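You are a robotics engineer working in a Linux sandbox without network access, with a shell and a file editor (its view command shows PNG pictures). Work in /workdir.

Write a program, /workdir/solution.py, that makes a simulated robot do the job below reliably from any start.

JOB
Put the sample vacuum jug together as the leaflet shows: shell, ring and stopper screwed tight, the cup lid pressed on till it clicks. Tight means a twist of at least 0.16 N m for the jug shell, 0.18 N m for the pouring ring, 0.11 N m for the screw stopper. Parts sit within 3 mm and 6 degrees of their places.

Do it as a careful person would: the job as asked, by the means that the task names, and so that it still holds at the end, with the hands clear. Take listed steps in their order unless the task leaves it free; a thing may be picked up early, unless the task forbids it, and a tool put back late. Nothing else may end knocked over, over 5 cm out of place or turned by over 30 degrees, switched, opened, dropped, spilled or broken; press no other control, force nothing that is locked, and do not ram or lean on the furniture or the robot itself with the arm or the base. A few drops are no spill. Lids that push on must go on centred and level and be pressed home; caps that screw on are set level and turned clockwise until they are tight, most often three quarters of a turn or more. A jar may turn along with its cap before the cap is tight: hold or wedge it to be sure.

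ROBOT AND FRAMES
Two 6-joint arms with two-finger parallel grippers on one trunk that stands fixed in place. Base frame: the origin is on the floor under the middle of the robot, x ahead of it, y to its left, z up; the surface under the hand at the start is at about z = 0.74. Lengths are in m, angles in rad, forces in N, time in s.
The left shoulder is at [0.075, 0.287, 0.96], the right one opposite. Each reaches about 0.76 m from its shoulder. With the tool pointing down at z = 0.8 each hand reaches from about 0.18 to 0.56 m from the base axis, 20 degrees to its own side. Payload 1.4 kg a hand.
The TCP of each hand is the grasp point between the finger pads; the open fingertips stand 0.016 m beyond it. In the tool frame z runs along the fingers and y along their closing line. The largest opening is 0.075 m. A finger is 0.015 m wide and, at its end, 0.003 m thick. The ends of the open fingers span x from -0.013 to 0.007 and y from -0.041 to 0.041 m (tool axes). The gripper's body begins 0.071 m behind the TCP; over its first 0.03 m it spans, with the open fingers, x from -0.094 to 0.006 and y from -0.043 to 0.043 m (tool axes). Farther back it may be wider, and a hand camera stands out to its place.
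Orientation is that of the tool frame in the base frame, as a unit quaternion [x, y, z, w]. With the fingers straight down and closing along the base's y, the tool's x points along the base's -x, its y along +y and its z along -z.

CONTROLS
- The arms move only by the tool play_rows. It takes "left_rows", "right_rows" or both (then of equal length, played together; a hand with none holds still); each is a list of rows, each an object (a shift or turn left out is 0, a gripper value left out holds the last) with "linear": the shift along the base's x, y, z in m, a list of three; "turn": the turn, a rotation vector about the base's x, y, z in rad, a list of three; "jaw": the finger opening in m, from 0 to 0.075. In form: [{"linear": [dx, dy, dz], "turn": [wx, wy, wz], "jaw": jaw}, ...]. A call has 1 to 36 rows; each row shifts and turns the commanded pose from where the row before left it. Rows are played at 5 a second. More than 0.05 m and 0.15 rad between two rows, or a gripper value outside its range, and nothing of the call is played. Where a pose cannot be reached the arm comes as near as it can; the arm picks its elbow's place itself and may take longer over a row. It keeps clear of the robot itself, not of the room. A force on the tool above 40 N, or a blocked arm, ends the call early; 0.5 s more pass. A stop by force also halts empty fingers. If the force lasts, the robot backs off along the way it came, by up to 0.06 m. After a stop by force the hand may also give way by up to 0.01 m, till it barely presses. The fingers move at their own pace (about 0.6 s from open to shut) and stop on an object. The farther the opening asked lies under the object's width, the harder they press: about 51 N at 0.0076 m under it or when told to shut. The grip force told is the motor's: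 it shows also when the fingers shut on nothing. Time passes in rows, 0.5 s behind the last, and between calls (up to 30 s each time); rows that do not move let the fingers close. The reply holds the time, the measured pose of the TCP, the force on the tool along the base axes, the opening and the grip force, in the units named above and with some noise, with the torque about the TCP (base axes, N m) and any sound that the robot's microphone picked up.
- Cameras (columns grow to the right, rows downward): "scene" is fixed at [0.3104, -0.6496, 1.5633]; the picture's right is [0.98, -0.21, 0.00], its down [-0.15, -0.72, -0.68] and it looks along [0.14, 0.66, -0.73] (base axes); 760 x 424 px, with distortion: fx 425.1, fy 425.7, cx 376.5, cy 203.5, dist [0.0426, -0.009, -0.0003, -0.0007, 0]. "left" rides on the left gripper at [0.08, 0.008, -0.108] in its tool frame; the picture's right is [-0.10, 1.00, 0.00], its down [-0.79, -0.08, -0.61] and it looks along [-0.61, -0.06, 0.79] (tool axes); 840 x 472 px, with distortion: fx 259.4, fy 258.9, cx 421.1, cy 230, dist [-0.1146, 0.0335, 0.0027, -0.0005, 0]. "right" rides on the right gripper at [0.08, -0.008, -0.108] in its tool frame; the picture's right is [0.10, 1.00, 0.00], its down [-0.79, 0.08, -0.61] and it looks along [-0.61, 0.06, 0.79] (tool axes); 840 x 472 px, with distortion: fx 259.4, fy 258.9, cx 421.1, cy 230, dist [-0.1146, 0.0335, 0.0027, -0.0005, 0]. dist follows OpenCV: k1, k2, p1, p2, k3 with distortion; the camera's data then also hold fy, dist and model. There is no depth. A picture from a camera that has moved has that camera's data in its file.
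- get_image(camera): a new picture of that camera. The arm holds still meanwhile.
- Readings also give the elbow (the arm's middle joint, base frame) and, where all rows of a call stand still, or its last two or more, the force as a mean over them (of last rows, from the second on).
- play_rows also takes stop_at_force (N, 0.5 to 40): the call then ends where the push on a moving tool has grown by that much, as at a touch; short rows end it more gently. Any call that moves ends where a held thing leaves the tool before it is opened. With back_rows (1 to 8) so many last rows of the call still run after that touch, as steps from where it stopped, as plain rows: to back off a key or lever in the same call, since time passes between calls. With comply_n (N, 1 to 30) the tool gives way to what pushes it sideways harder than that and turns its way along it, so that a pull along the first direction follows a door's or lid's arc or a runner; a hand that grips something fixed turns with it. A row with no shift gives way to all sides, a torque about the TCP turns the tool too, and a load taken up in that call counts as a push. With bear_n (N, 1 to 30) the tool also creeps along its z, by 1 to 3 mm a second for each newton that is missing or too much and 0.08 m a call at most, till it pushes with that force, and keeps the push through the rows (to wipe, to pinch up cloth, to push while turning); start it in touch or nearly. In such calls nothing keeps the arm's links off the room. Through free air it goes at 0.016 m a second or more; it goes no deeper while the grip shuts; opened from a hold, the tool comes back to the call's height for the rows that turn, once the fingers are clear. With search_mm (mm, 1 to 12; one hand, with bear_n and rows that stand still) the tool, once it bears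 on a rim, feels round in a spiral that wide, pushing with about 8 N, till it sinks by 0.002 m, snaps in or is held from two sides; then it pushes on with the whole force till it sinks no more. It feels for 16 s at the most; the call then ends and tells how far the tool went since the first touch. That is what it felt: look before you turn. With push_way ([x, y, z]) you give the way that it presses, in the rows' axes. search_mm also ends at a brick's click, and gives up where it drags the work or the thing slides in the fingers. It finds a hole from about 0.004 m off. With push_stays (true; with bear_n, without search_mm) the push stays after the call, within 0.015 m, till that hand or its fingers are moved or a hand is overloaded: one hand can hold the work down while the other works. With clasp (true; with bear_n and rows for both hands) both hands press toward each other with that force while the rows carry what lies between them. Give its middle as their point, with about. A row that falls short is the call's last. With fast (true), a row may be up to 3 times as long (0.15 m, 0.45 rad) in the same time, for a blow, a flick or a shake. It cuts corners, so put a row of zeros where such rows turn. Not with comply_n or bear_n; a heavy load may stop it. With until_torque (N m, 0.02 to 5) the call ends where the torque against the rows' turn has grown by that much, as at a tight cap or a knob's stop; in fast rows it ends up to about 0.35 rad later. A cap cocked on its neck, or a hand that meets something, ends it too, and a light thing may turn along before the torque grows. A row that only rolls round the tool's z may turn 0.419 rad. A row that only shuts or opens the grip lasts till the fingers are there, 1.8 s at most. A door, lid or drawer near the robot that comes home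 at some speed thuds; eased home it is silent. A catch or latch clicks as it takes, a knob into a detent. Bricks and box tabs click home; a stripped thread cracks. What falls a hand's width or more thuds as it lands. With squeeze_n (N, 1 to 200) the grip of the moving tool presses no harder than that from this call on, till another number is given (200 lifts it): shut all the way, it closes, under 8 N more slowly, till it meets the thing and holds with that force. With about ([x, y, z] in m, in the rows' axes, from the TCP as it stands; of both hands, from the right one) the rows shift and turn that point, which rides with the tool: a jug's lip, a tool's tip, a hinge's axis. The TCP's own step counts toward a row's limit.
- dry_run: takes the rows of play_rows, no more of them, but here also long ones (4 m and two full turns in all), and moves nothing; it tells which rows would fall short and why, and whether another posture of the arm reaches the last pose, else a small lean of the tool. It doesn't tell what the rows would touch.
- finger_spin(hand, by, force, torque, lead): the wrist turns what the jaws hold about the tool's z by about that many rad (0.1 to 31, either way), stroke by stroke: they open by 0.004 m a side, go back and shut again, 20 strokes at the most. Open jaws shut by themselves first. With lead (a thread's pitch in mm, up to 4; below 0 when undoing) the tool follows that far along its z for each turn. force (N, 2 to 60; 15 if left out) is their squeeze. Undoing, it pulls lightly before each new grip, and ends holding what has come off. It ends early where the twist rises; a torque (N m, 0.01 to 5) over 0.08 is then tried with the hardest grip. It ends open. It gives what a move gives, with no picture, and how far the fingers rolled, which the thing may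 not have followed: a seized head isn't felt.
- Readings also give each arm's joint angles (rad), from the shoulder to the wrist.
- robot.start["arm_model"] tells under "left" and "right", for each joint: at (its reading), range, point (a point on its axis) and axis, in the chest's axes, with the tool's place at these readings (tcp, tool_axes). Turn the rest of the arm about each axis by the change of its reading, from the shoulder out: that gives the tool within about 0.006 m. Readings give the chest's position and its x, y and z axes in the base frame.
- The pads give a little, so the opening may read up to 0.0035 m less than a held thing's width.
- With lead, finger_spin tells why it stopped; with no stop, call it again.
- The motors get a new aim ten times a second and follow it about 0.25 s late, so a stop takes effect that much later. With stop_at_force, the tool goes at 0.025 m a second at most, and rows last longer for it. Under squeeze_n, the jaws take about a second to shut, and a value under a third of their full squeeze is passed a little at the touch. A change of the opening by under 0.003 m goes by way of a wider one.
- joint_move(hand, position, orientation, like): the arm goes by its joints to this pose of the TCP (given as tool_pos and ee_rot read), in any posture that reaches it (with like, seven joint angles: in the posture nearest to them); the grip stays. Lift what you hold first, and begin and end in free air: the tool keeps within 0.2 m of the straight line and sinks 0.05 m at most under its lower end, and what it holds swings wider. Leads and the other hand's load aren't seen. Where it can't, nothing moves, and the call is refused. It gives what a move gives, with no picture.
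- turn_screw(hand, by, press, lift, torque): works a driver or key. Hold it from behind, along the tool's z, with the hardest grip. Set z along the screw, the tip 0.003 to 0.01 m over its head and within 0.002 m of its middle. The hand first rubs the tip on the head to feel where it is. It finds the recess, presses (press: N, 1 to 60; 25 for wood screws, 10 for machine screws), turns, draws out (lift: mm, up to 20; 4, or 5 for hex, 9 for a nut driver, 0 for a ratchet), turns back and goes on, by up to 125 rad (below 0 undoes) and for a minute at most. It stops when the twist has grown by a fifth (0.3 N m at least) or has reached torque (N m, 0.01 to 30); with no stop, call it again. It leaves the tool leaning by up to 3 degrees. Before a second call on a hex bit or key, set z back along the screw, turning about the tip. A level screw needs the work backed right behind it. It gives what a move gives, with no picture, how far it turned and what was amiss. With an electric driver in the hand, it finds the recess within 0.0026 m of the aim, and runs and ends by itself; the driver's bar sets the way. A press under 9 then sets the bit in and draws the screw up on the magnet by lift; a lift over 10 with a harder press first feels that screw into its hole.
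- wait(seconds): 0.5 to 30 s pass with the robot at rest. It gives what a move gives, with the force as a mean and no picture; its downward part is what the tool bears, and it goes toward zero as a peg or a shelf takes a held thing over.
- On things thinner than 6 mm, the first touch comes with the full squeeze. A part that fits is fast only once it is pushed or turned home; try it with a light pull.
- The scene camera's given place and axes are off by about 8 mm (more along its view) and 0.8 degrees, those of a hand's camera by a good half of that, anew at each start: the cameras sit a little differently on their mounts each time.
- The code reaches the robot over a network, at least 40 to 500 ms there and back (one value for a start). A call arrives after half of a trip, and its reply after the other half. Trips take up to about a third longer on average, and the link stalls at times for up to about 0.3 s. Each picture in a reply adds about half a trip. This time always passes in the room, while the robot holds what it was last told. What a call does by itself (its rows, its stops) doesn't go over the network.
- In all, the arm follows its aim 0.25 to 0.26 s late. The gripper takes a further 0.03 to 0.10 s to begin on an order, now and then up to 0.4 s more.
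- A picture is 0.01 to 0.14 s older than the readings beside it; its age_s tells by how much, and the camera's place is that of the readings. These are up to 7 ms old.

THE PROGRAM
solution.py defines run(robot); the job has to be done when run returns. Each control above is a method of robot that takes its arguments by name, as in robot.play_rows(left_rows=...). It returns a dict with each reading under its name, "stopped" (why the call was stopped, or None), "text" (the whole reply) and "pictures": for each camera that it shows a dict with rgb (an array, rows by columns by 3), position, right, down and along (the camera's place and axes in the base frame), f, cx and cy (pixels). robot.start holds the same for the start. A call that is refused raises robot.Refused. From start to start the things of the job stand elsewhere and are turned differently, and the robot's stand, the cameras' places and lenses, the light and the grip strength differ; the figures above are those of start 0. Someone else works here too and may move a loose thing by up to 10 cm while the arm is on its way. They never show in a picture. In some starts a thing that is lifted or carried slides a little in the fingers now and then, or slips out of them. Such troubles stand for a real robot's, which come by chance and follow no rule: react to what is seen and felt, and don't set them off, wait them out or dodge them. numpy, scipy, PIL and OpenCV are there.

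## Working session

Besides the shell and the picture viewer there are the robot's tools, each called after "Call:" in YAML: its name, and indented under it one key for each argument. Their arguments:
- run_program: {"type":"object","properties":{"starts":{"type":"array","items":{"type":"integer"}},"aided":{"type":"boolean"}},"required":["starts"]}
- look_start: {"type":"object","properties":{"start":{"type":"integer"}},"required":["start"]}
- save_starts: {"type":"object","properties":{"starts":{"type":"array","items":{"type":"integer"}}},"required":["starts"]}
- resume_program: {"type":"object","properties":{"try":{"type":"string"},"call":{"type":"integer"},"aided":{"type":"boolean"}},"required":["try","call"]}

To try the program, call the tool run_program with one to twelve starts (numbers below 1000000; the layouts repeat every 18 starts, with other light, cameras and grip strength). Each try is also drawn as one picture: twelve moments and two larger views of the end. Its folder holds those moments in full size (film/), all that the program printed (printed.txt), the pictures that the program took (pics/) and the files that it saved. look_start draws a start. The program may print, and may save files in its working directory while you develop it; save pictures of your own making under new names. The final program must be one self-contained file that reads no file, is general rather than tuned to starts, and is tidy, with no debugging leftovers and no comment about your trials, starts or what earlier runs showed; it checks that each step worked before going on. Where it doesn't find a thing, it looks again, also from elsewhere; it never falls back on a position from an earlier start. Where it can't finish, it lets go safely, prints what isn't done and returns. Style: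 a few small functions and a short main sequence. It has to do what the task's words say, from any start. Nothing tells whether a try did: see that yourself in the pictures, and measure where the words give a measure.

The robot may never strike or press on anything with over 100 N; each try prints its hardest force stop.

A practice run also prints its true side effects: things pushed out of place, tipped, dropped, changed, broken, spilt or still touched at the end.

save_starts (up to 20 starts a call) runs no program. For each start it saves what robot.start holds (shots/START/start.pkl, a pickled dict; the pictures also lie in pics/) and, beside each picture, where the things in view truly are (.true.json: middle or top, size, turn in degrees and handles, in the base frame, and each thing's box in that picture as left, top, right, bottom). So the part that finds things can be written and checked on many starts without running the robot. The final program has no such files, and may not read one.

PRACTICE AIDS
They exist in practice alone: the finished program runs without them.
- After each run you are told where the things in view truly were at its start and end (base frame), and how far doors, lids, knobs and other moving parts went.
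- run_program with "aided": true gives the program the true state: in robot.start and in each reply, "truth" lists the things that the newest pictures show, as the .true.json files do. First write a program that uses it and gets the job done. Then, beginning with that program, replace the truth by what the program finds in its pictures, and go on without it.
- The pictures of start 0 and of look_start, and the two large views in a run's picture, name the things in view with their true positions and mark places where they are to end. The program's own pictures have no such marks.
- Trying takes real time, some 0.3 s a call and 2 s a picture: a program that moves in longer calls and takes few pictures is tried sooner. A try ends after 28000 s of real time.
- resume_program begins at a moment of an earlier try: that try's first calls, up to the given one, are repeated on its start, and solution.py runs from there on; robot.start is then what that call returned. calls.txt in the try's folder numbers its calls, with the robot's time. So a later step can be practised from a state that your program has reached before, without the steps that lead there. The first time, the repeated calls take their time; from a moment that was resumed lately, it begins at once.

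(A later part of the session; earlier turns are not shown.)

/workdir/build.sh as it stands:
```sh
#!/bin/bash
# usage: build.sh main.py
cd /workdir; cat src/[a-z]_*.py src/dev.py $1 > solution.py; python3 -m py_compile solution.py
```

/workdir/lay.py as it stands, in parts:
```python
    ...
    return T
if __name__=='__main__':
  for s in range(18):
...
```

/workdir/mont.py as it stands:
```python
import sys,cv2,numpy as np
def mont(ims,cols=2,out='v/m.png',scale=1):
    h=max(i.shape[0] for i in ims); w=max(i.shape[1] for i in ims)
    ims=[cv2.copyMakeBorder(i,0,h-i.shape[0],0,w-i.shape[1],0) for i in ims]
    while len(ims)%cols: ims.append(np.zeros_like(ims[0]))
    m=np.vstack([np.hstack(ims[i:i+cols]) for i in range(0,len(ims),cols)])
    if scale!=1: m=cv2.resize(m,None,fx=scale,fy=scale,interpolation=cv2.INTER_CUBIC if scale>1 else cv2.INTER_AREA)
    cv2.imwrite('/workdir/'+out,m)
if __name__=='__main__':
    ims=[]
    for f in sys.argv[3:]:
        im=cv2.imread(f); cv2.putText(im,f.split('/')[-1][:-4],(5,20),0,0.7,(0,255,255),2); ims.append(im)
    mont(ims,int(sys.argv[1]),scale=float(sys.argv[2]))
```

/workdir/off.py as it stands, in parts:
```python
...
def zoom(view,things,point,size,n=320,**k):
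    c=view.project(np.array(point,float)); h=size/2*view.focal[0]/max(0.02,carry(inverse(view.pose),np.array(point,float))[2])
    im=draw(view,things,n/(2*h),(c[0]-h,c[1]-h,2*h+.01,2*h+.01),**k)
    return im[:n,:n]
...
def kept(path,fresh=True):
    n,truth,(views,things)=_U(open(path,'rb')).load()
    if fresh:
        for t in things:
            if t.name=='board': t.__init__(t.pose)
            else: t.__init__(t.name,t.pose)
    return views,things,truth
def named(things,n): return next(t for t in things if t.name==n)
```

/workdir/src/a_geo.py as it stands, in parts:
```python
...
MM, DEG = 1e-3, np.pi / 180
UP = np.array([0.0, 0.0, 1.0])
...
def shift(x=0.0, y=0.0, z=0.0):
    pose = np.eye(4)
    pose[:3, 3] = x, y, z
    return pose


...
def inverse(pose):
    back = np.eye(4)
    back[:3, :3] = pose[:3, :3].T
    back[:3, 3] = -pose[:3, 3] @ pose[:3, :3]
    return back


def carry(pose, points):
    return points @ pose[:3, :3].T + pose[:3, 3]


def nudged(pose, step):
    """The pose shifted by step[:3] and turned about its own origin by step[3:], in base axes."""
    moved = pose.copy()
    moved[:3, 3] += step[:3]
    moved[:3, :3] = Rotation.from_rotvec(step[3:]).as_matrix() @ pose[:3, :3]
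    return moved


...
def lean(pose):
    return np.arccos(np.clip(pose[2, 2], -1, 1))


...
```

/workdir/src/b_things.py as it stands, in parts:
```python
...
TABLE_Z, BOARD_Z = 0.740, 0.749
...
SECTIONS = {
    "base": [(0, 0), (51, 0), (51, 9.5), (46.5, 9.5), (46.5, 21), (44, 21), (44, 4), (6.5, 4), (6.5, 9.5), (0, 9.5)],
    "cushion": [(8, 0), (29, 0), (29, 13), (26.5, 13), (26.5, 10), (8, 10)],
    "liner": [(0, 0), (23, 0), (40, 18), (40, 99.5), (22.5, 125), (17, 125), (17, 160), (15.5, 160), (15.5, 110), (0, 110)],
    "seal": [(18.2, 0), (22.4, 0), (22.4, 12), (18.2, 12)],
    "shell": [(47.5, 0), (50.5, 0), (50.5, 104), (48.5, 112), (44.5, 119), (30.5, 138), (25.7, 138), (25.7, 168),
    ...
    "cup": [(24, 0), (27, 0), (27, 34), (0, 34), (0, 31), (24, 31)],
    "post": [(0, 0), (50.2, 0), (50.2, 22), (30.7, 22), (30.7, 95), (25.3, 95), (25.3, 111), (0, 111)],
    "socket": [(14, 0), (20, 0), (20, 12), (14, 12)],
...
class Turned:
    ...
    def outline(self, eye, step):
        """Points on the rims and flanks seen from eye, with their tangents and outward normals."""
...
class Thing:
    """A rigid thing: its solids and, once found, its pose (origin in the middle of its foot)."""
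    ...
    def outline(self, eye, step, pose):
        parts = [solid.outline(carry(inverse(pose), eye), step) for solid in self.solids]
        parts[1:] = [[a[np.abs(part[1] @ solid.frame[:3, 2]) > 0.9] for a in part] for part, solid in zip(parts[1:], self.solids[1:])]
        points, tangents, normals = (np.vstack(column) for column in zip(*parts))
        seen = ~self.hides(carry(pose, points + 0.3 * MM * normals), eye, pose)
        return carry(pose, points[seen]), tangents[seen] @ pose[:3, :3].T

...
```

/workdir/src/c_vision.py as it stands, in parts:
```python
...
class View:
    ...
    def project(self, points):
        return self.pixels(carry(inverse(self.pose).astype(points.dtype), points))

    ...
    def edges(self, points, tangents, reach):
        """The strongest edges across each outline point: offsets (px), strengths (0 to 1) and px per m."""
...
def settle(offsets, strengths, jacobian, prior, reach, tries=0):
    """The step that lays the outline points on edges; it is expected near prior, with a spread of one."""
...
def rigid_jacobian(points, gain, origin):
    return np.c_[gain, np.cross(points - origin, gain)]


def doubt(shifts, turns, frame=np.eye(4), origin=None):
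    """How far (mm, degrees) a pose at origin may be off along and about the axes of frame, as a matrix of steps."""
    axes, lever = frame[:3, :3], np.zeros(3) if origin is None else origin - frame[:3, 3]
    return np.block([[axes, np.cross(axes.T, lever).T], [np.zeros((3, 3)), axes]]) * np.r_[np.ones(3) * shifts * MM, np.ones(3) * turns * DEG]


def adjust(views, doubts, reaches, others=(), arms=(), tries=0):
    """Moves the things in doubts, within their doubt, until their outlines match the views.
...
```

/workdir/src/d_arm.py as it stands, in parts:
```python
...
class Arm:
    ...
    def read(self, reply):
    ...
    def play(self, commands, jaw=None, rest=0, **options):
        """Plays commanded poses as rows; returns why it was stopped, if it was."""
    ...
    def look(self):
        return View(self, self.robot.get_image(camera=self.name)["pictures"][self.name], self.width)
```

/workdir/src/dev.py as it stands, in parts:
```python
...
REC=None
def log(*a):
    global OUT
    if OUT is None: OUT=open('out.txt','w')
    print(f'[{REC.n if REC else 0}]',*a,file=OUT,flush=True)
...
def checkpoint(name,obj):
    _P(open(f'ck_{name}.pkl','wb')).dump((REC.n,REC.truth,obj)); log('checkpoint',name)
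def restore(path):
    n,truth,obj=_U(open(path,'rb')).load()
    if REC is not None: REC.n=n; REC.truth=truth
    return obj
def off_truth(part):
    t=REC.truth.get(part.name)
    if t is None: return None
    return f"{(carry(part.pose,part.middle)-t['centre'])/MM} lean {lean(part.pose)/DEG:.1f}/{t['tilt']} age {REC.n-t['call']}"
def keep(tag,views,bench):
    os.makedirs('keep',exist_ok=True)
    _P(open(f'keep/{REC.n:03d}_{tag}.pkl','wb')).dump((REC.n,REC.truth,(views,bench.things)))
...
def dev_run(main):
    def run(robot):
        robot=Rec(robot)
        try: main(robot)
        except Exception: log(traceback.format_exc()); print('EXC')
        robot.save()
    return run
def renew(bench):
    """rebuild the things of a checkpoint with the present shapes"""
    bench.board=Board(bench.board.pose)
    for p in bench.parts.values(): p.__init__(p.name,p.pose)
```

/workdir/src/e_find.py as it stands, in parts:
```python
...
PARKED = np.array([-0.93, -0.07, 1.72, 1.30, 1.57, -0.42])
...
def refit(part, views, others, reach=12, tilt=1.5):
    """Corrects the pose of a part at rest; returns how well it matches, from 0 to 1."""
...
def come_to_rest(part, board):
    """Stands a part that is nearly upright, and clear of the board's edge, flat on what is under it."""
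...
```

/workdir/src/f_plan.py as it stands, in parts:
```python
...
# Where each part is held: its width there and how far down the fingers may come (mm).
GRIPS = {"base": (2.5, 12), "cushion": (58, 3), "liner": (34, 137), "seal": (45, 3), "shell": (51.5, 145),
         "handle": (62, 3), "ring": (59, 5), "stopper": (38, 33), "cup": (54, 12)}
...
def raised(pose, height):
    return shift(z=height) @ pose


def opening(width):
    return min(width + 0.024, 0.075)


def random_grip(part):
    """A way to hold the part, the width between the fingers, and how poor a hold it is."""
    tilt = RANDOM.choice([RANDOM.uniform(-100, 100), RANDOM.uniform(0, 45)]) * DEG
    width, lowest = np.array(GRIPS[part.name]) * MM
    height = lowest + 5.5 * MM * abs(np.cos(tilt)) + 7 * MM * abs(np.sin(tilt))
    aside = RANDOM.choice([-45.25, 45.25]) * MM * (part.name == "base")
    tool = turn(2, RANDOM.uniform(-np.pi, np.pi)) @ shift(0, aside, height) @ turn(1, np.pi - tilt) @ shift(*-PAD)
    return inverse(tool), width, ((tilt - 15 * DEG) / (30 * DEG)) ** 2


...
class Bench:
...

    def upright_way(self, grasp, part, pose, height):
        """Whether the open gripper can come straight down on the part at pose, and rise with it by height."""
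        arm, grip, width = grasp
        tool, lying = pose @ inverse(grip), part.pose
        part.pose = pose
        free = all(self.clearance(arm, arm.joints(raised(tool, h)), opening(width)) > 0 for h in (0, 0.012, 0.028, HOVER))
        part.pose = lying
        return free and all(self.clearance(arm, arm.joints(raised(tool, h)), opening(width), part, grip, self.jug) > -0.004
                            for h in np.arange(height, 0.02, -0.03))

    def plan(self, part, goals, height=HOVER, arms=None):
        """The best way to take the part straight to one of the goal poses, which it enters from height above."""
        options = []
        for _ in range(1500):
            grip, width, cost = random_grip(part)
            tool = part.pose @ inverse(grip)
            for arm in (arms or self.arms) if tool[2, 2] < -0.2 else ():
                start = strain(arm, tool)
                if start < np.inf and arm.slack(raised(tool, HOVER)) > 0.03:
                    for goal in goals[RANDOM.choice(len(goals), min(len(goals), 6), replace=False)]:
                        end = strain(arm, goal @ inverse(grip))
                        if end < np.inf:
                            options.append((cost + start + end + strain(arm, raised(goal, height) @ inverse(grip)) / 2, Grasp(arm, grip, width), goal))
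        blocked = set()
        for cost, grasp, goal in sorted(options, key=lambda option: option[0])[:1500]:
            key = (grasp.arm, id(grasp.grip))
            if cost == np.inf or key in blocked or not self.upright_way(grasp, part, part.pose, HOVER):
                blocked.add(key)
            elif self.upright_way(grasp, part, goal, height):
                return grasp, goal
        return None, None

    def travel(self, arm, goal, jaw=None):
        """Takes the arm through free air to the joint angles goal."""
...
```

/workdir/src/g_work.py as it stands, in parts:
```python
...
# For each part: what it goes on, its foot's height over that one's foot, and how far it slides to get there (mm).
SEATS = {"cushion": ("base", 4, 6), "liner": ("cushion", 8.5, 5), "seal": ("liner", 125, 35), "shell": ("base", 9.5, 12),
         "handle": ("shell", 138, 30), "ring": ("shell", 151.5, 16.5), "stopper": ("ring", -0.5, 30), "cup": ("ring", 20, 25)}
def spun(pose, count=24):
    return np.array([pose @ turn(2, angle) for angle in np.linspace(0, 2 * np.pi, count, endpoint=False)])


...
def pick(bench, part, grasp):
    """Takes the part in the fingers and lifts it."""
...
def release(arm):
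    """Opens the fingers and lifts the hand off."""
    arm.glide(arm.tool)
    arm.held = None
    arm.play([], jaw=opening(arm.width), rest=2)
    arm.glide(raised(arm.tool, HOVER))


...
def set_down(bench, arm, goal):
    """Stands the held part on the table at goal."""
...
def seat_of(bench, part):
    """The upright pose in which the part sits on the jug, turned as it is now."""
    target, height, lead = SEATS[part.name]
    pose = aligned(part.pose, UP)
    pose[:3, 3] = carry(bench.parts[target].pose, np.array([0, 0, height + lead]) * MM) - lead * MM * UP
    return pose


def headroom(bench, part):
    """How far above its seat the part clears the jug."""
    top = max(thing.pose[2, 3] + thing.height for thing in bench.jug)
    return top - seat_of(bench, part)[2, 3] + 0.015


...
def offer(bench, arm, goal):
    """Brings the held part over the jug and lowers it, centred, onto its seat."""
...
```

View /workdir/v/m.png

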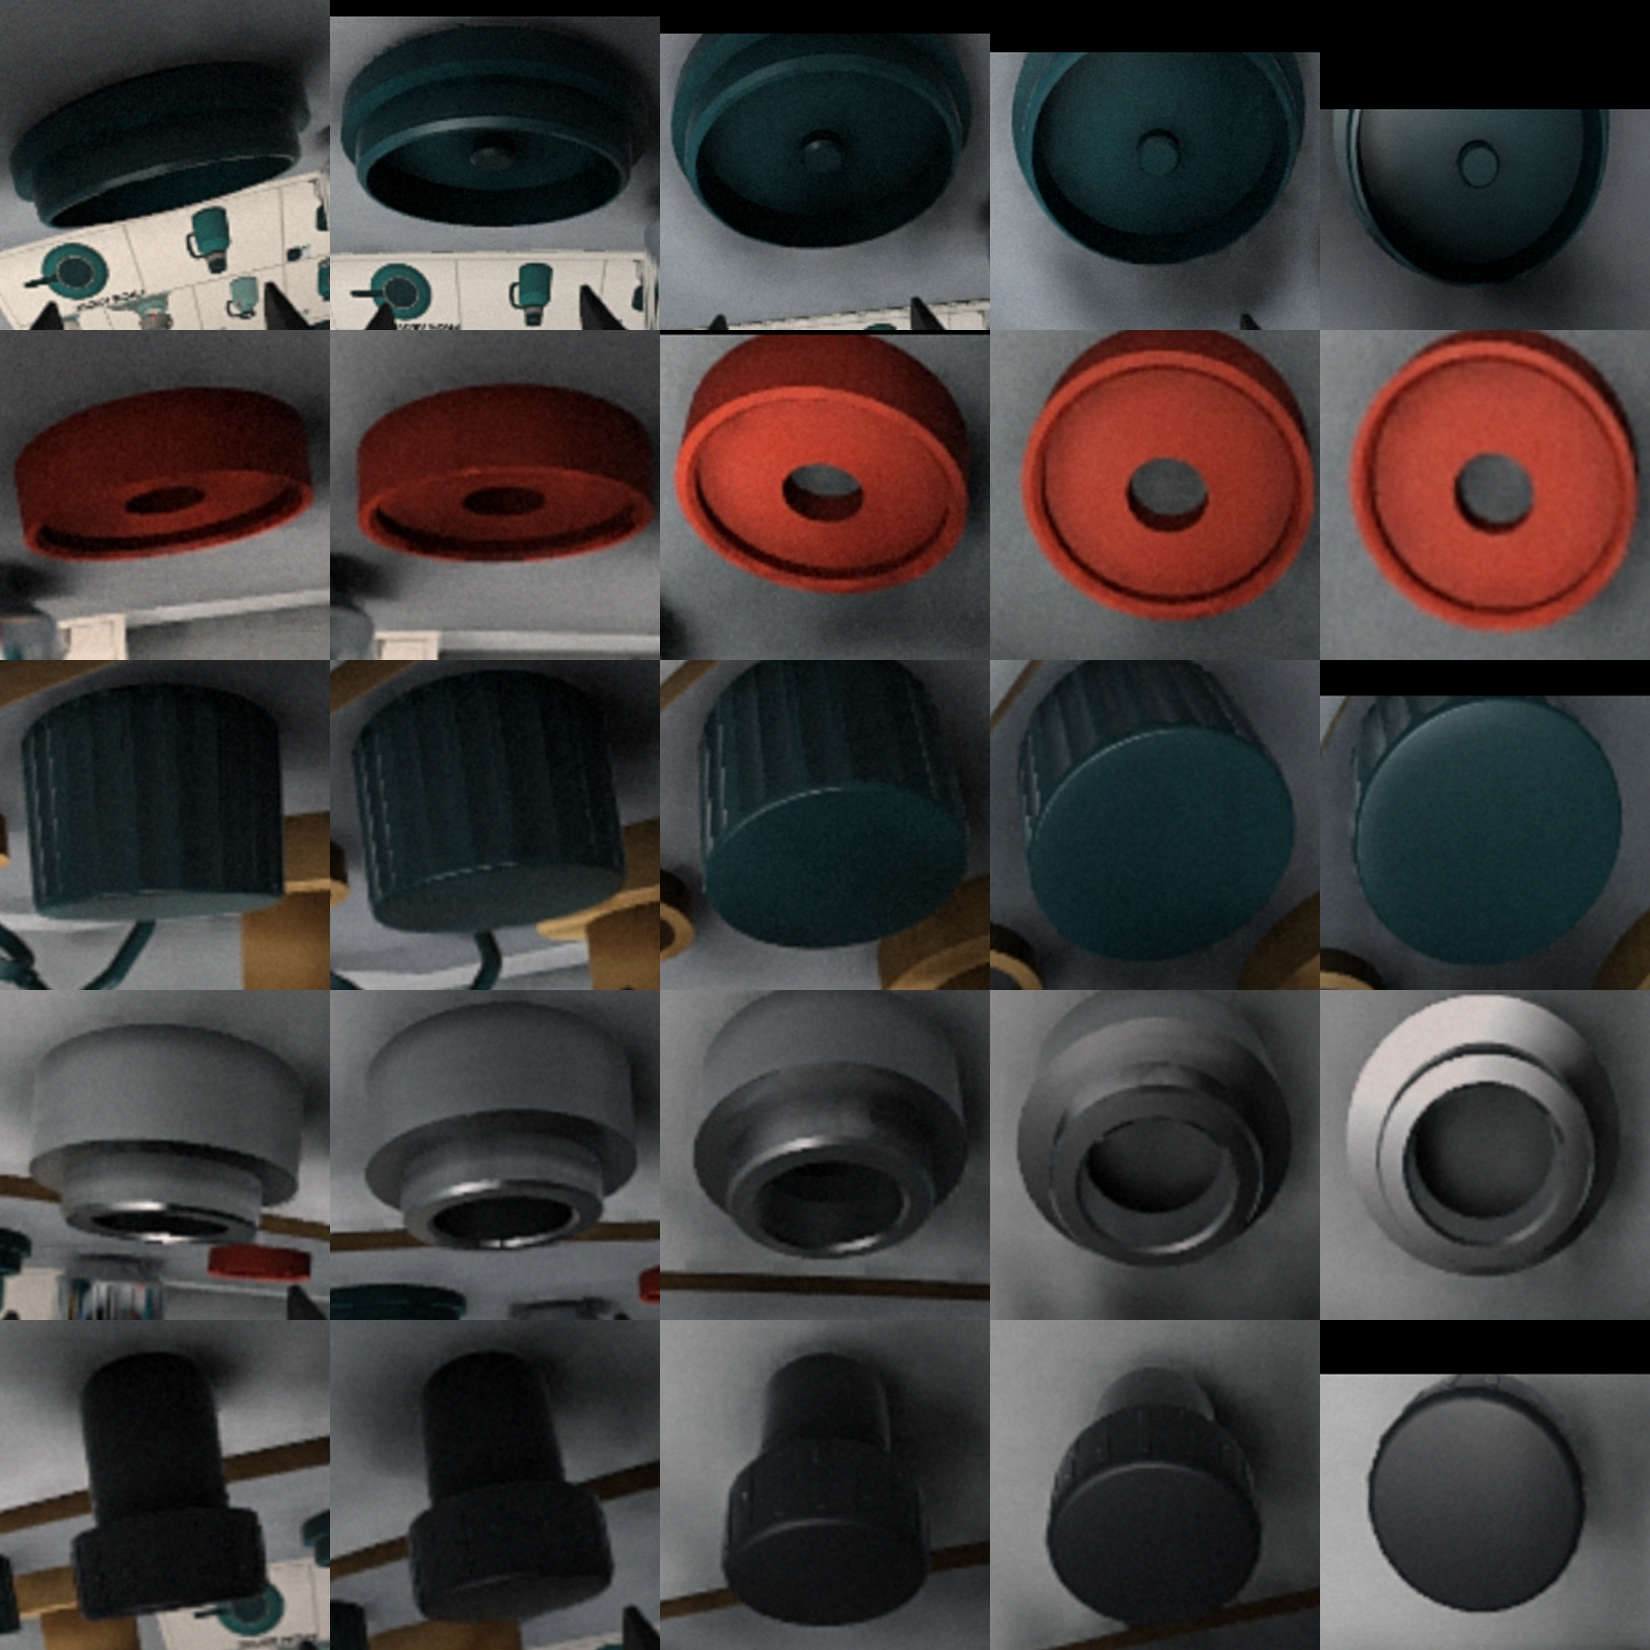

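```bash
cd /workdir && cat > shp.py <<'EOF'
from off import *
# name: (params {name:(value,sigma)}, section template)
M={
'base':(dict(R=(51,.15),f=(9.5,2),ro=(46.5,1),H=(21.5,.3),ri=(44,1),z0=(4,2),rp=(6.5,1),zp=(9.5,2)),"[(0,0),(R,0),(R,f),(ro,f),(ro,H),(ri,H),(ri,z0),(rp,z0),(rp,zp),(0,zp)]"),
'cushion':(dict(R=(29,.1),H=(13,.3),ri=(26.5,1),z0=(8.5,2),rh=(8,1)),"[(rh,0),(R,0),(R,H),(ri,H),(ri,z0),(rh,z0)]"),
'ring':(dict(R=(29.5,.1),f=(19,2),f2=(20,2),ro=(21.5,1),H=(29.8,.3),ri=(15.7,1),z0=(16.5,2)),"[(26.5,0),(R,0),(R,f),(ro,f2),(ro,H),(ri,H),(ri,z0),(26.5,16)]"),
'stopper':(dict(rs=(13,1),f=(30,2),R=(19,.15),H=(46,.2)),"[(0,0),(rs,0),(rs,f),(R,f),(R,H),(0,H)]"),
'cup':(dict(R=(27,.3),H=(34,.2)),"[(24,0),(R,0),(R,H),(0,H),(0,31),(24,31)]"),
'seal':(dict(R=(22.4,.15),ri=(18.2,1),H=(12,.3)),"[(ri,0),(R,0),(R,H),(ri,H)]"),
'liner':(dict(rf=(23,2),zf=(18,2),R=(40,.1),z1=(99.5,2),r2=(22.5,2),z2=(125,2),rn=(17,1),H=(160,.2),ri=(15.5,1)),"[(0,0),(rf,0),(R,zf),(R,z1),(r2,z2),(rn,z2),(rn,H),(ri,H),(ri,110),(0,110)]"),
'shell':(dict(R=(50.5,.1),z1=(104,1),r2=(48.5,1),r3=(44.5,1),r4=(30.5,2),z4=(138,2),rn=(25.7,1),H=(168,.2),ri=(23,1)),"[(47.5,0),(R,0),(R,z1),(r2,112),(r3,119),(r4,z4),(rn,z4),(rn,H),(ri,H),(ri,130),(47.5,104)]"),
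}
def fit(n,items):
    P,tpl=M[n]; names=list(P); x0=np.array([P[k][0] for k in names],float); sg=np.array([P[k][1] for k in names],float)
    sec=lambda x: np.array(eval(tpl,dict(zip(names,x))),float)
    D=np.array([sec(x0+e)-sec(x0) for e in np.eye(len(x0))])*MM
    state=np.zeros(len(x0)+6*len(items)); starts=[]
    SECTIONS[n]=sec(x0)
    for v,pose,others in items:
        p=Thing(n,pose); adjust([v],{p:doubt(2.5,1,pose@shift(z=p.height/2),pose[:3,3])},(10,5,3),others,tries=200); starts.append(p.pose)
    poses=list(starts); dd=doubt(2,0.7)
    for reach in (6,5,4,3,2.5,2):
        SECTIONS[n]=sec(x0+state[:len(x0)]*sg); rows=[]
        for i,(v,_,others) in enumerate(items):
            p=Thing(n,poses[i]); S=p.solids[0]; pts,tg=v.outline(p,p.pose,others,2)
            if len(pts)<5: continue
            o,s,g=v.edges(pts,tg,reach); L=carry(inverse(p.pose),pts); r=np.hypot(L[:,0],L[:,1])
            rel=np.c_[r,L[:,2]][:,None]-S.corners; al=np.clip((rel*S.sides).sum(2)/(S.sides**2).sum(1),0,1); k=np.linalg.norm(rel-al[...,None]*S.sides,axis=2).argmin(1); a=al[np.arange(len(k)),k]
            d=D[:,k]*(1-a)[:,None]+D[:,(k+1)%len(S.corners)]*a[:,None]
            gl=g@p.pose[:3,:3]; gr=(gl[:,:2]*L[:,:2]).sum(1)/r
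            J=np.zeros((len(pts),len(state))); J[:,:len(x0)]=(d[...,0]*gr+d[...,1]*gl[:,2]).T*sg
            J[:,len(x0)+6*i:][:,:6]=rigid_jacobian(pts,g,p.pose[:3,3])@dd
            rows.append((o,np.maximum(s,0),J))
        o,s,J=(np.vstack(c) for c in zip(*rows)); step=settle(o,s,J,-state,reach); state=state+step
        poses=[nudged(st,dd@c) for st,c in zip(starts,state[len(x0):].reshape(-1,6))]
    x=x0+state[:len(x0)]*sg; SECTIONS[n]=sec(x)
    print(n,dict(zip(names,x.round(1).tolist())),'hit',(s*(np.abs(o-(J@step)[:,None])<1)).max(1).mean().round(2))
    return poses
if __name__=='__main__':
  ims=[]
  for n in sys.argv[1:]:
    items=[]
    for f in glob.glob(f'runs/008_start25/keep/*shape_{n}.pkl')+glob.glob(f'runs/*/keep/*hover_{n}.pkl')+glob.glob(f'runs/*/keep/*held_{n}.pkl'):
        views,things,truth=kept(f); p=named(things,n)
        items+=[(v,p.pose,[t for t in things if t is not p]) for v in views]
    poses=fit(n,items)
    for (v,_,o),pose in list(zip(items,poses))[:5]:
        p=Thing(n,pose); ims.append(zoom(v,[p],carry(pose,p.middle),p.size*2.2,n=330))
  mont(ims,5)
EOF
python3 shp.py cup stopper base cushion ring; python3 shp.py base ring seal liner shell
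```

```text
cup {'R': 27.1, 'H': 33.9} hit 0.55
stopper {'rs': 13.6, 'f': 29.3, 'R': 19.3, 'H': 45.7} hit 0.56
base {'R': 51.2, 'f': 8.8, 'ro': 45.0, 'H': 21.0, 'ri': 43.7, 'z0': 1.7, 'rp': 6.5, 'zp': 7.4} hit 0.44
cushion {'R': 29.0, 'H': 13.2, 'ri': 27.1, 'z0': 7.9, 'rh': 8.6} hit 0.7
ring {'R': 29.5, 'f': 20.1, 'f2': 20.3, 'ro': 21.9, 'H': 29.2, 'ri': 15.6, 'z0': 16.8} hit 0.62
base {'R': 51.2, 'f': 8.8, 'ro': 45.0, 'H': 21.0, 'ri': 43.7, 'z0': 1.8, 'rp': 6.5, 'zp': 7.4} hit 0.44
ring {'R': 29.5, 'f': 20.1, 'f2': 20.4, 'ro': 22.0, 'H': 29.2, 'ri': 15.6, 'z0': 16.8} hit 0.61
seal {'R': 22.4, 'ri': 18.6, 'H': 11.5} hit 0.65
liner {'rf': 23.0, 'zf': 18.0, 'R': 40.0, 'z1': 98.4, 'r2': 22.8, 'z2': 124.4, 'rn': 17.3, 'H': 160.0, 'ri': 17.0} hit 0.59
shell {'R': 50.5, 'z1': 104.1, 'r2': 47.4, 'r3': 43.9, 'r4': 30.6, 'z4': 138.1, 'rn': 25.8, 'H': 168.0, 'ri': 25.4} hit 0.8
```

View /workdir/v/m.png

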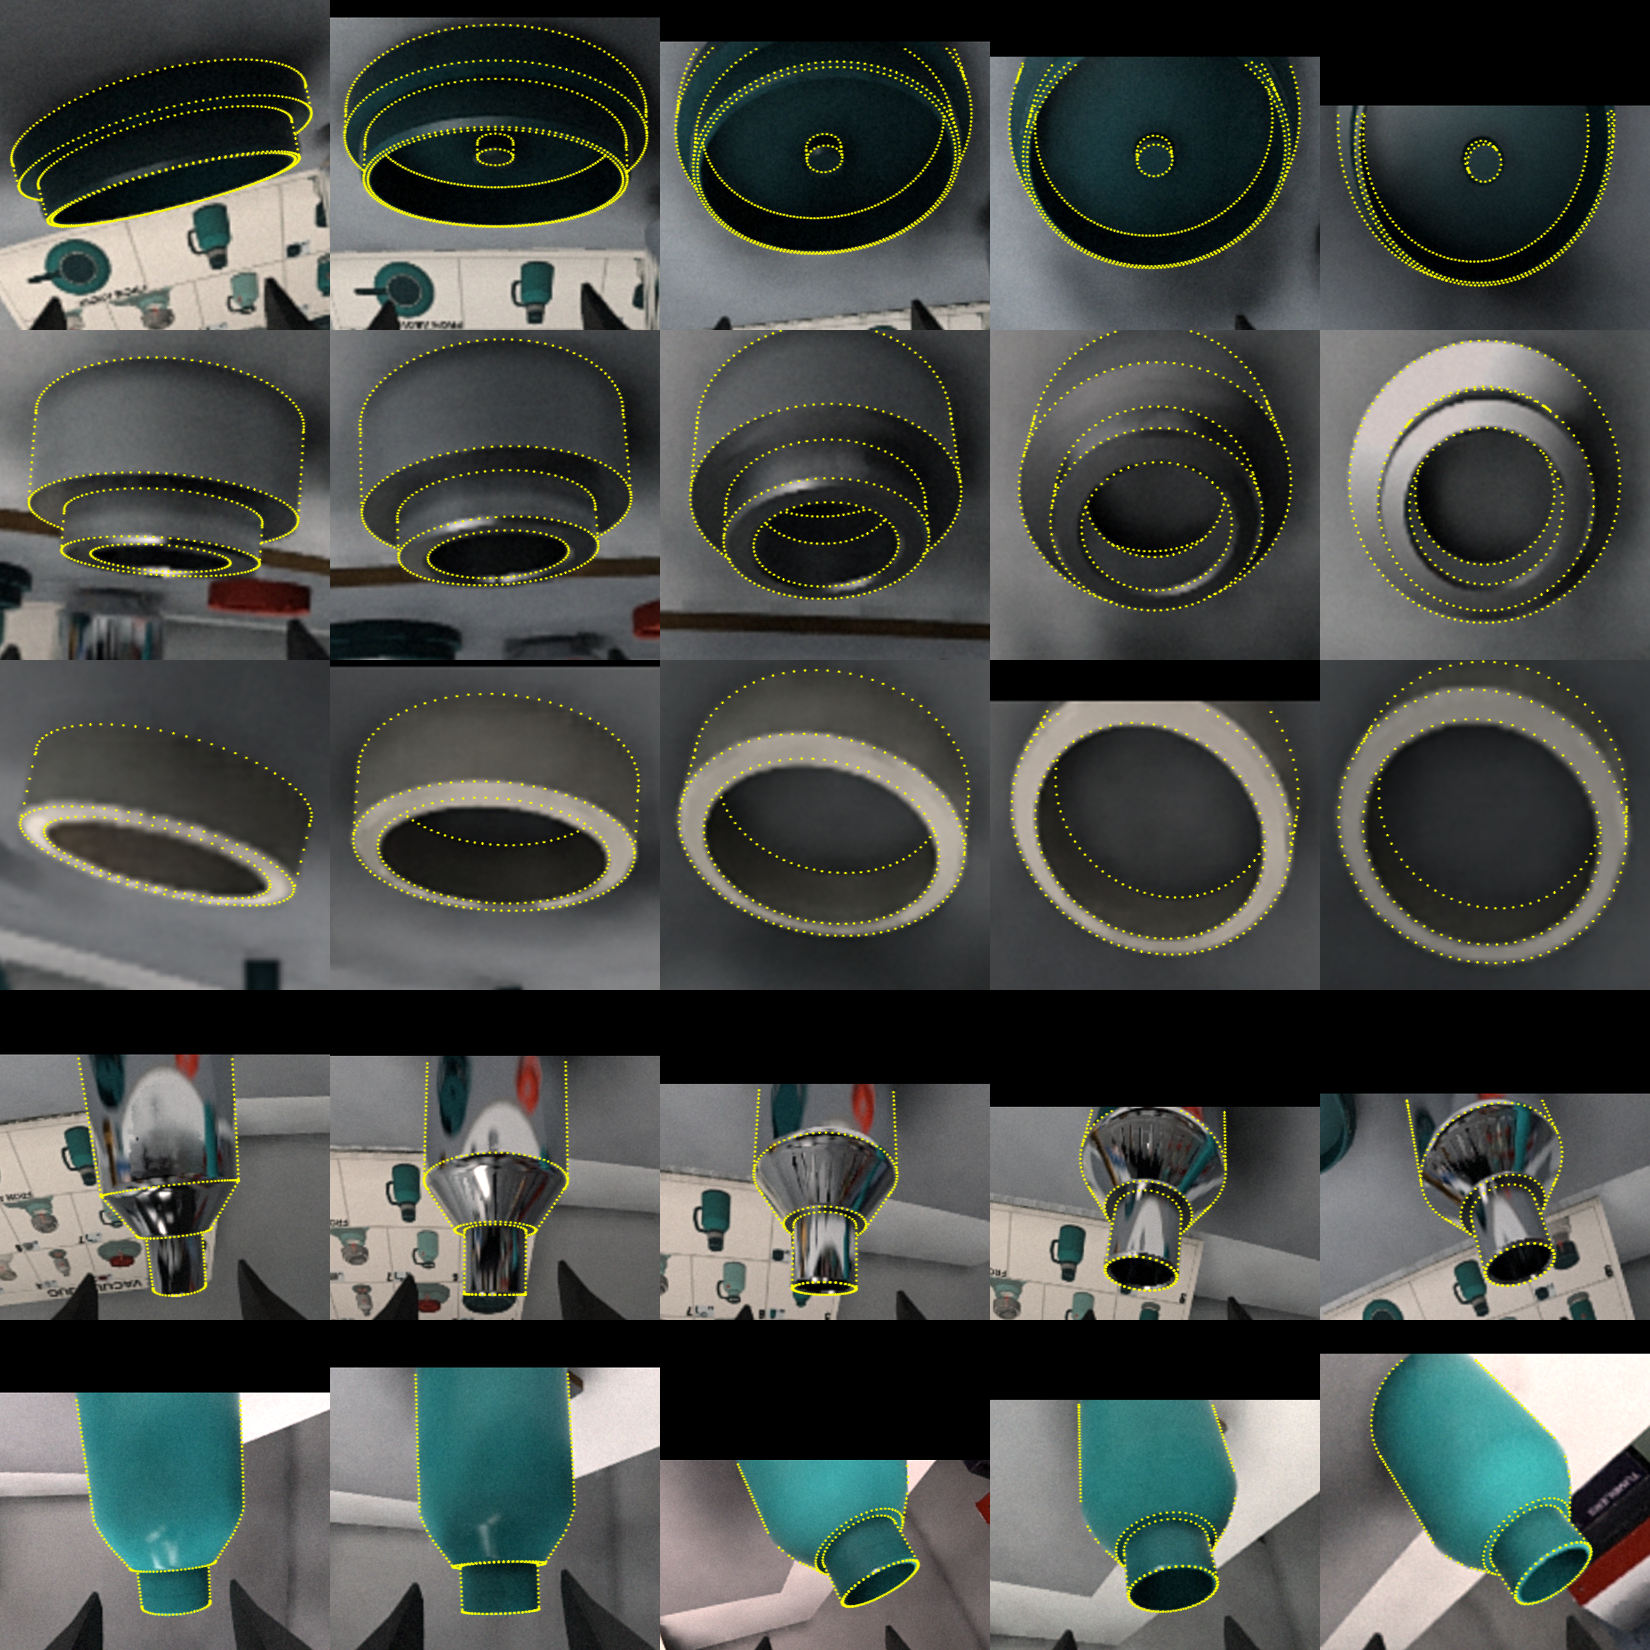

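```bash
cd /workdir && cat > t22.py <<'EOF'
from off import *
SECTIONS['base']=eval(sys.argv[1])
views,things,truth=kept(glob.glob('runs/008_start25/keep/*shape_base.pkl')[0]); p=named(things,'base'); ims=[]
p0=p.pose
for v in views[1:5]:
    p.pose=p0; m=adjust([v],{p:doubt(2.5,.7,p0@shift(z=.01),p0[:3,3])},(10,5,3,2),things,tries=200); print(m.values())
    v.gain=v.gain*2.6
    c=carry(p.pose,p.middle); ims.append(zoom(v,[],c,.125,n=800)[100:700])
    im=ims[-1]=np.ascontiguousarray(ims[-1]); u=v.project(c); h=.125/2*v.focal[0]/carry(inverse(v.pose),c)[2]
    pts,_=v.outline(p,p.pose,things,7)
    for q in (v.project(pts)-u+h)*400/h: cv2.circle(im,(int(q[0]),int(q[1])-100),1,(0,0,255),-1)
mont(ims,2)
EOF
python3 t22.py "[(0,0),(51,0),(51,9.5),(46.5,9.5),(46.5,21),(43.5,21),(43.5,3),(6.7,3),(6.7,8),(0,8)]"
```

```text
dict_values([np.float64(0.33952478940795067)])
dict_values([np.float64(0.26050624274906203)])
dict_values([np.float64(0.376050535128518)])
dict_values([np.float64(0.36154780180557916)])
```

View /workdir/v/m.png

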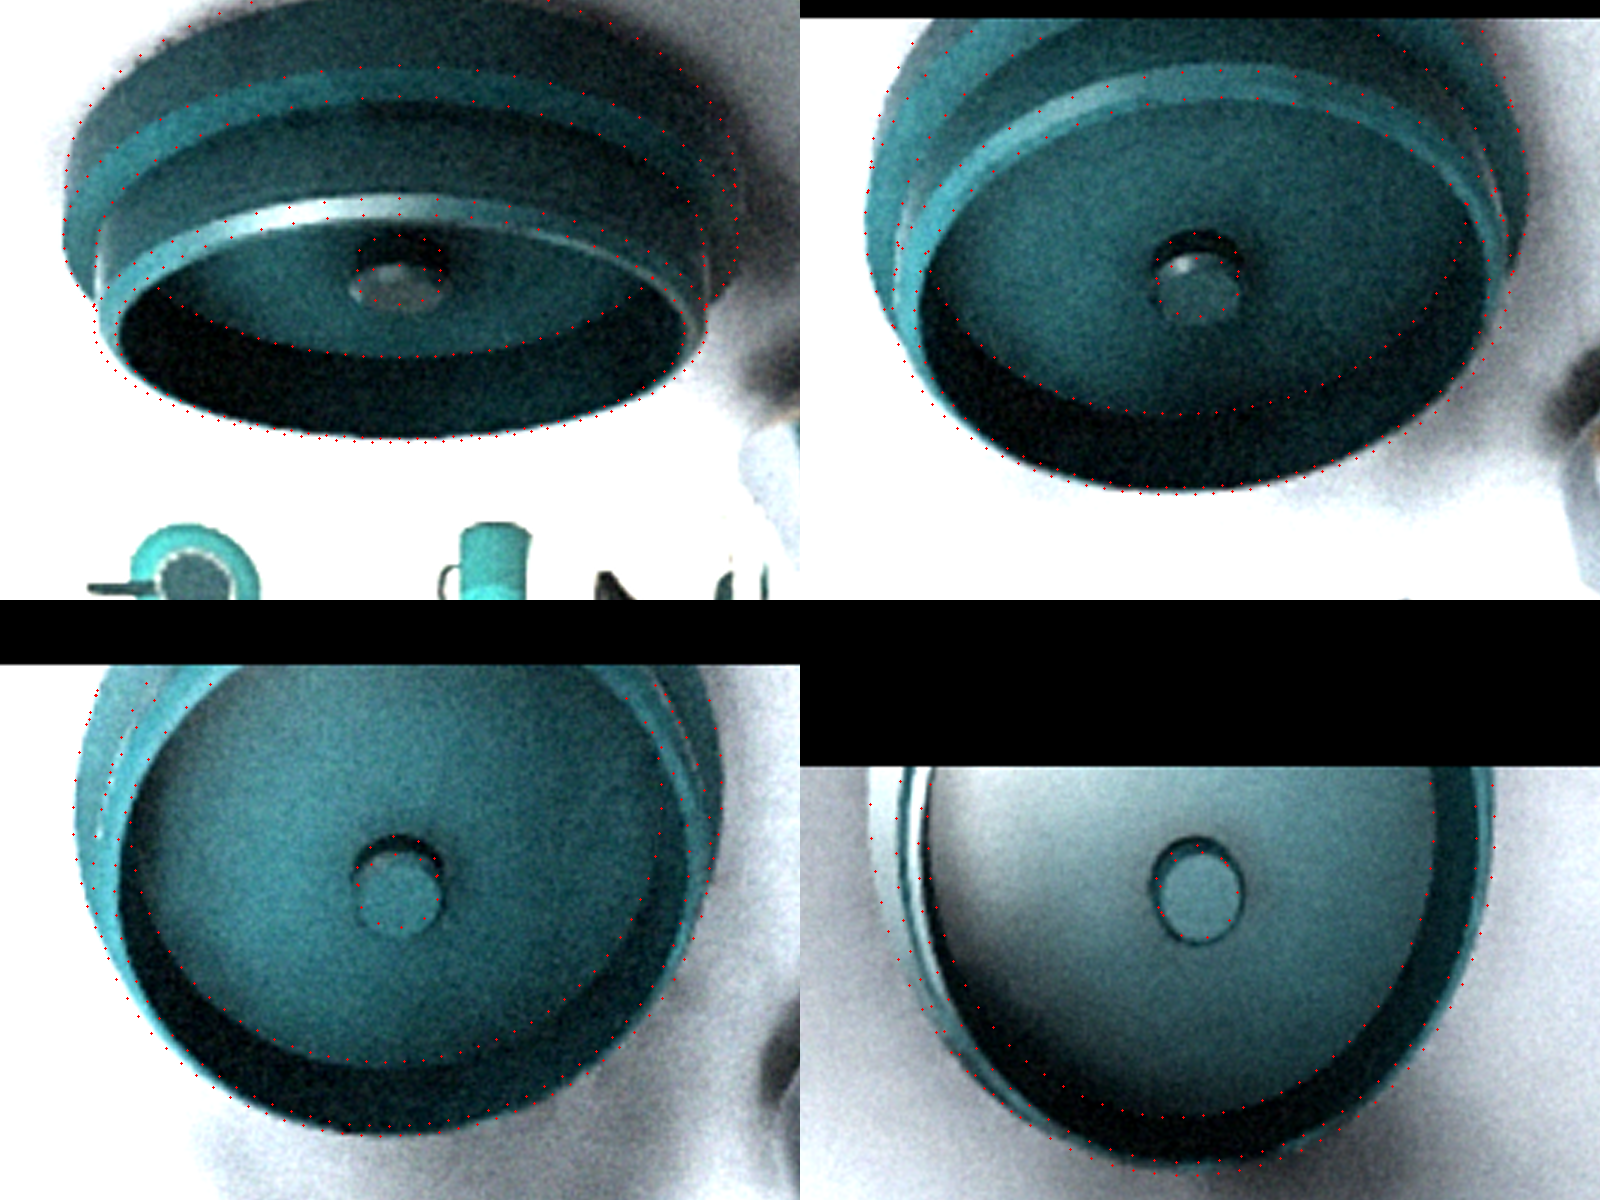

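```bash
cd /workdir && python3 - <<'EOF'
s=open('shp.py').read()
s=s.replace('''dict(R=(51,.15),f=(9.5,2),ro=(46.5,1),H=(21.5,.3),ri=(44,1),z0=(4,2),rp=(6.5,1),zp=(9.5,2)),"[(0,0),(R,0),(R,f),(ro,f),(ro,H),(ri,H),(ri,z0),(rp,z0),(rp,zp),(0,zp)]"''',
'''dict(R=(51,.1),f=(10,1),ro=(46,.5),c=(1.5,.2),H=(21.8,.15),ri=(43,.3),z0=(3.5,1),rp=(7,.5),rq=(6.3,.5),zp=(9,2)),"[(0,0),(R,0),(R,f),(ro,f),(ro,H-c),(ro-c,H),(ri,H),(ri,z0),(rp,z0),(rq,zp),(0,zp)]"''')
s=s.replace("rn=(17,1),H=(160,.2),ri=(15.5,1)","rn=(17,1),H=(160,.2),ri=(15.5,.05)").replace("H=(168,.2),ri=(23,1)","H=(168,.2),ri=(23.3,.05)")
open('shp.py','w').write(s)
EOF
python3 shp.py base liner shell; cat > t23.py <<'EOF'
from off import *
ims=[]
for n,z,size,idx in (('shell',.16,.075,(0,2,3)),('liner',.145,.075,(0,2,4))):
    views,things,truth=kept(glob.glob(f'runs/008_start25/keep/*shape_{n}.pkl')[0]); p=named(things,n); p0=p.pose
    for i in idx:
        v=views[i]; p.pose=p0; m=adjust([v],{p:doubt(2.5,.7,p0@shift(z=.08),p0[:3,3])},(10,5,3,2),things,tries=200)
        v.gain=v.gain*1.3
        c=carry(p.pose,UP*z); im=np.ascontiguousarray(zoom(v,[],c,size,n=520)); u=v.project(c); h=size/2*v.focal[0]/carry(inverse(v.pose),c)[2]
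        pts,_=v.outline(p,p.pose,things,5)
        for q in (v.project(pts)-u+h)*260/h: cv2.circle(im,(int(q[0]),int(q[1])),1,(0,0,255),-1)
        ims.append(im)
mont(ims,3)
EOF
python3 t23.py
```

```text
base {'R': 51.1, 'f': 8.8, 'ro': 45.9, 'c': 2.3, 'H': 21.4, 'ri': 43.3, 'z0': 2.0, 'rp': 7.9, 'rq': 6.6, 'zp': 7.1} hit 0.51
liner {'rf': 23.0, 'zf': 18.0, 'R': 40.0, 'z1': 98.5, 'r2': 22.8, 'z2': 124.5, 'rn': 17.5, 'H': 160.0, 'ri': 15.5} hit 0.57
shell {'R': 50.5, 'z1': 103.9, 'r2': 47.5, 'r3': 43.8, 'r4': 30.4, 'z4': 138.5, 'rn': 25.8, 'H': 168.0, 'ri': 23.3} hit 0.77
```

View /workdir/v/m.png

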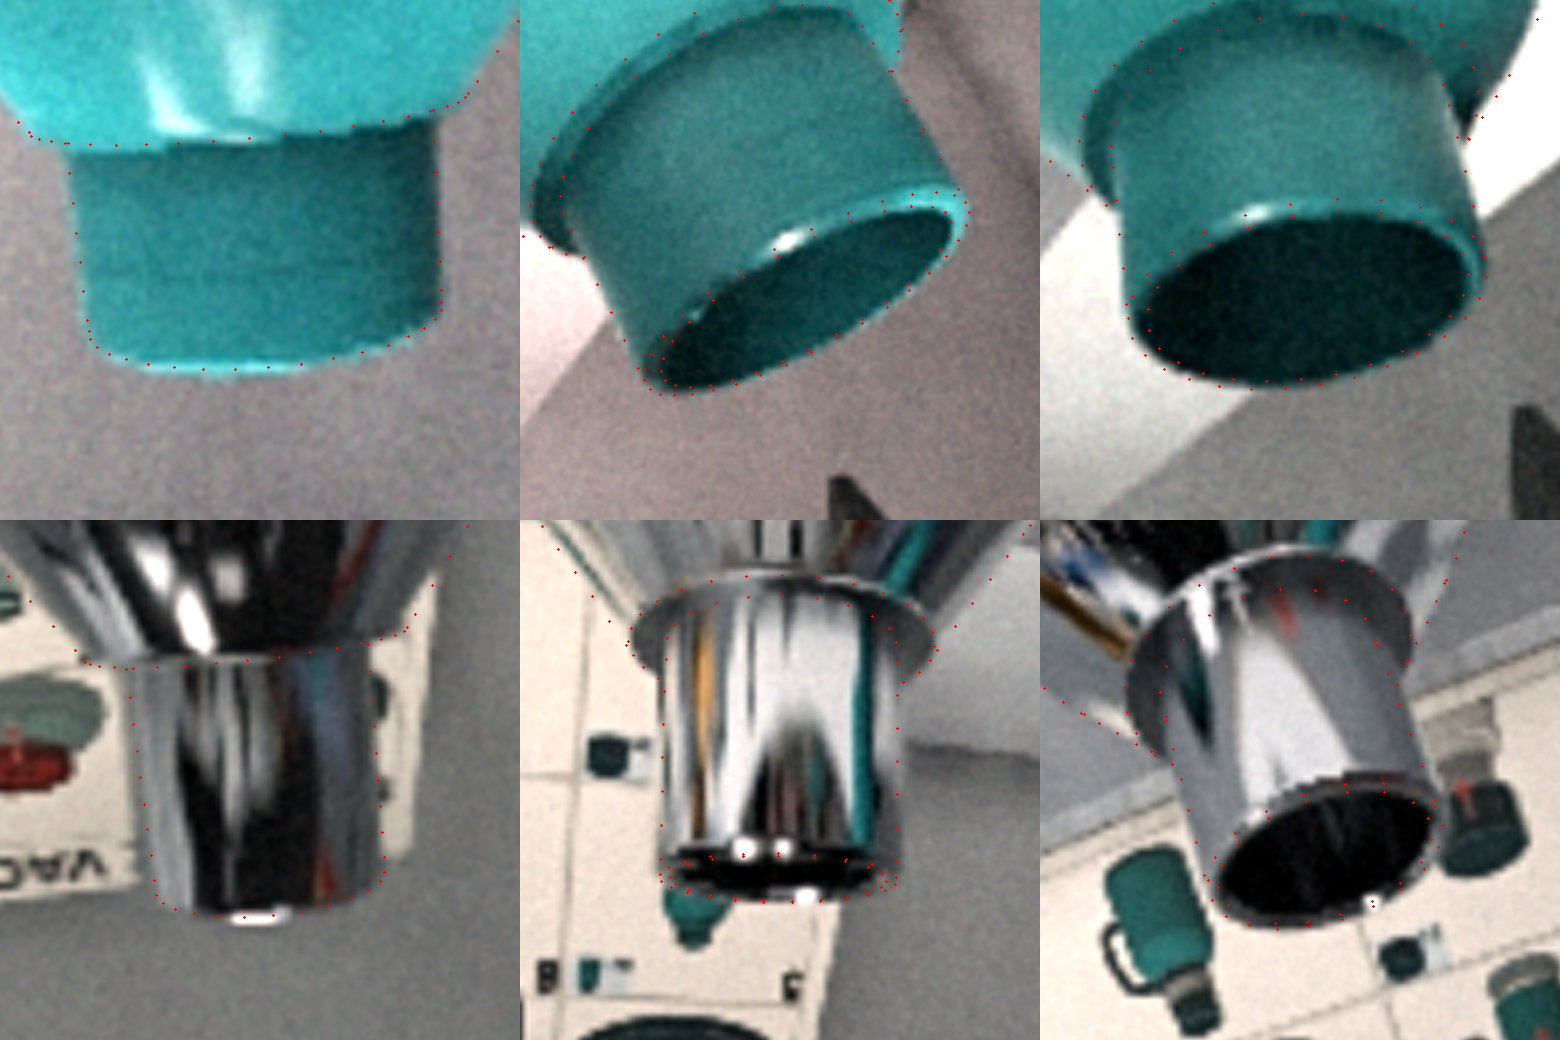

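```bash
cd /workdir && python3 - <<'EOF'
p='src/b_things.py'; s=open(p).read()
a=s.index('    "base": [(0, 0)'); b=s.index('    "post": [(0, 0)')
s=s[:a]+'''    "base": [(0, 0), (51, 0), (51, 9), (46, 9), (46, 19.3), (43.4, 21.5), (43.2, 2.5), (7.7, 2.5), (6.6, 7.5), (0, 7.5)],
    "cushion": [(8.6, 0), (29, 0), (29, 13), (26.9, 13), (26.9, 8), (8.6, 8)],
    "liner": [(0, 0), (23, 0), (40, 18), (40, 98.7), (22.7, 124.6), (17.3, 124.6), (17.3, 159.7), (15, 160), (15, 110), (0, 110)],
    "seal": [(18.3, 0), (22.4, 0), (22.4, 11.8), (18.3, 11.8)],
    "shell": [(47.5, 0), (50.5, 0), (50.5, 104), (47.8, 112), (44, 119), (30.5, 138.3), (25.8, 138.3), (25.8, 167.5),
              (23.4, 168), (23.4, 139), (47.5, 104)],
    "handle": [(26.7, 0), (31, 0), (31, 12), (26.7, 12)],
    "ring": [(26.5, 0), (29.5, 0), (29.5, 20), (21.9, 20), (21.9, 29.3), (15.6, 29.5), (15.6, 16.8), (26.5, 16.8)],
    "stopper": [(0, 0), (13.6, 0), (13.6, 29.5), (19.2, 29.5), (19.2, 45.8), (0, 45.8)],
    "cup": [(24, 0), (27, 0), (27, 34), (0, 34), (0, 31), (24, 31)],
'''+s[b:]
open(p,'w').write(s)
p='src/f_plan.py'; s=open(p).read()
s=s.replace('''def opening(width):
    return min(width + 0.024, 0.075)''','''def opening(width, room=0.012):
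    return min(width + 2 * room, 0.075)''')
s=s.replace('''    def upright_way(self, grasp, part, pose, height):''','''    def upright_way(self, grasp, part, pose, height, room=0.012):''')
s=s.replace("raised(tool, h)), opening(width)) > 0 for","raised(tool, h)), opening(width, room)) > 0 for")
s=s.replace("self.upright_way(grasp, part, goal, height):","self.upright_way(grasp, part, goal, height, 0.004):")
s=s.replace('"base": (2.5, 12), "cushion": (58, 3)','"base": (2.5, 10), "cushion": (58, 2.5)').replace("[-45.25, 45.25]","[-44.6, 44.6]")
open(p,'w').write(s)
p='src/g_work.py'; s=open(p).read()
s=s.replace('"cushion": ("base", 4, 6), "liner": ("cushion", 8.5, 5), "seal": ("liner", 125, 35), "shell": ("base", 9.5, 12)','"cushion": ("base", 2.5, 5), "liner": ("cushion", 8, 5), "seal": ("liner", 124.6, 35), "shell": ("base", 9, 12.5)')
s=s.replace("arm.play([], jaw=opening(arm.width), rest=2)","arm.play([], jaw=opening(arm.width, 0.005), rest=2)")
open(p,'w').write(s)
p='src/dev.py'; s=open(p).read()
s+='''def resumed(path,robot):
    bench=restore(path); renew(bench); bench.robot=robot
    return bench
'''
open(p,'w').write(s)
EOF
cat > e7.py <<'EOF'
def jug_spot(bench):
    X=np.array(list(itertools.product(np.arange(0.26,0.345,0.01),np.arange(-0.2,0.2,0.01))))
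    r=np.max([np.hypot(X[:,0]-.06,X[:,1]-.3*sd) for sd in (1,-1)],0)
    d=np.min([np.linalg.norm(X-carry(p.pose,p.middle)[:2],axis=1) for n,p in bench.parts.items() if n!='base'],0)
    return X[np.argmin(r+3*np.maximum(0,0.14-d))]
def main(robot):
    bench=resumed('/workdir/runs/008_start25/ck_stock.pkl',robot); arms=bench.arms
    base=bench.parts['base']
    t=time.time(); grasp,goal=bench.plan(base,spun(shift(*jug_spot(bench),TABLE_Z))); log('plan',time.time()-t,grasp.arm.name,goal[:3,3])
    pick(bench,base,grasp); set_down(bench,grasp.arm,goal)
    vs=[grasp.arm.look()]; log('base',refit(base,vs,bench.things),off_truth(base)); bench.jug.append(base); come_to_rest(base,bench.board); keep('done_base',vs,bench)
    bench.travel(grasp.arm,PARKED)
    checkpoint('base',bench)
    for n in ('cushion','liner','seal','shell'):
        part=bench.parts[n]
        t=time.time(); grasp,goal=bench.plan(part,spun(seat_of(bench,part)),headroom(bench,part)); log('plan',n,time.time()-t,grasp.arm.name,180-lean(grasp.grip)/DEG)
        pick(bench,part,grasp); offer(bench,grasp.arm,goal)
        if n=='shell': break
        release(grasp.arm); bench.jug.append(part)
        vs=[a.look() for a in arms]; log('check',refit(part,vs,bench.things),off_truth(part),REC.truth[n]['centre'],REC.truth['base']['centre']); keep('done_'+n,vs,bench)
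        for a in arms: bench.travel(a,PARKED)
        checkpoint(n,bench)
    checkpoint('shell_on',bench)
run=dev_run(main)
EOF
./build.sh e7.py && python3 smoke.py 008_start25 32 4
```

```text
EXC
44
                                                                                    ~~^~~~~~~~~~~~~~~~~
TypeError: unsupported operand type(s) for +: 'NoneType' and 'float'
```

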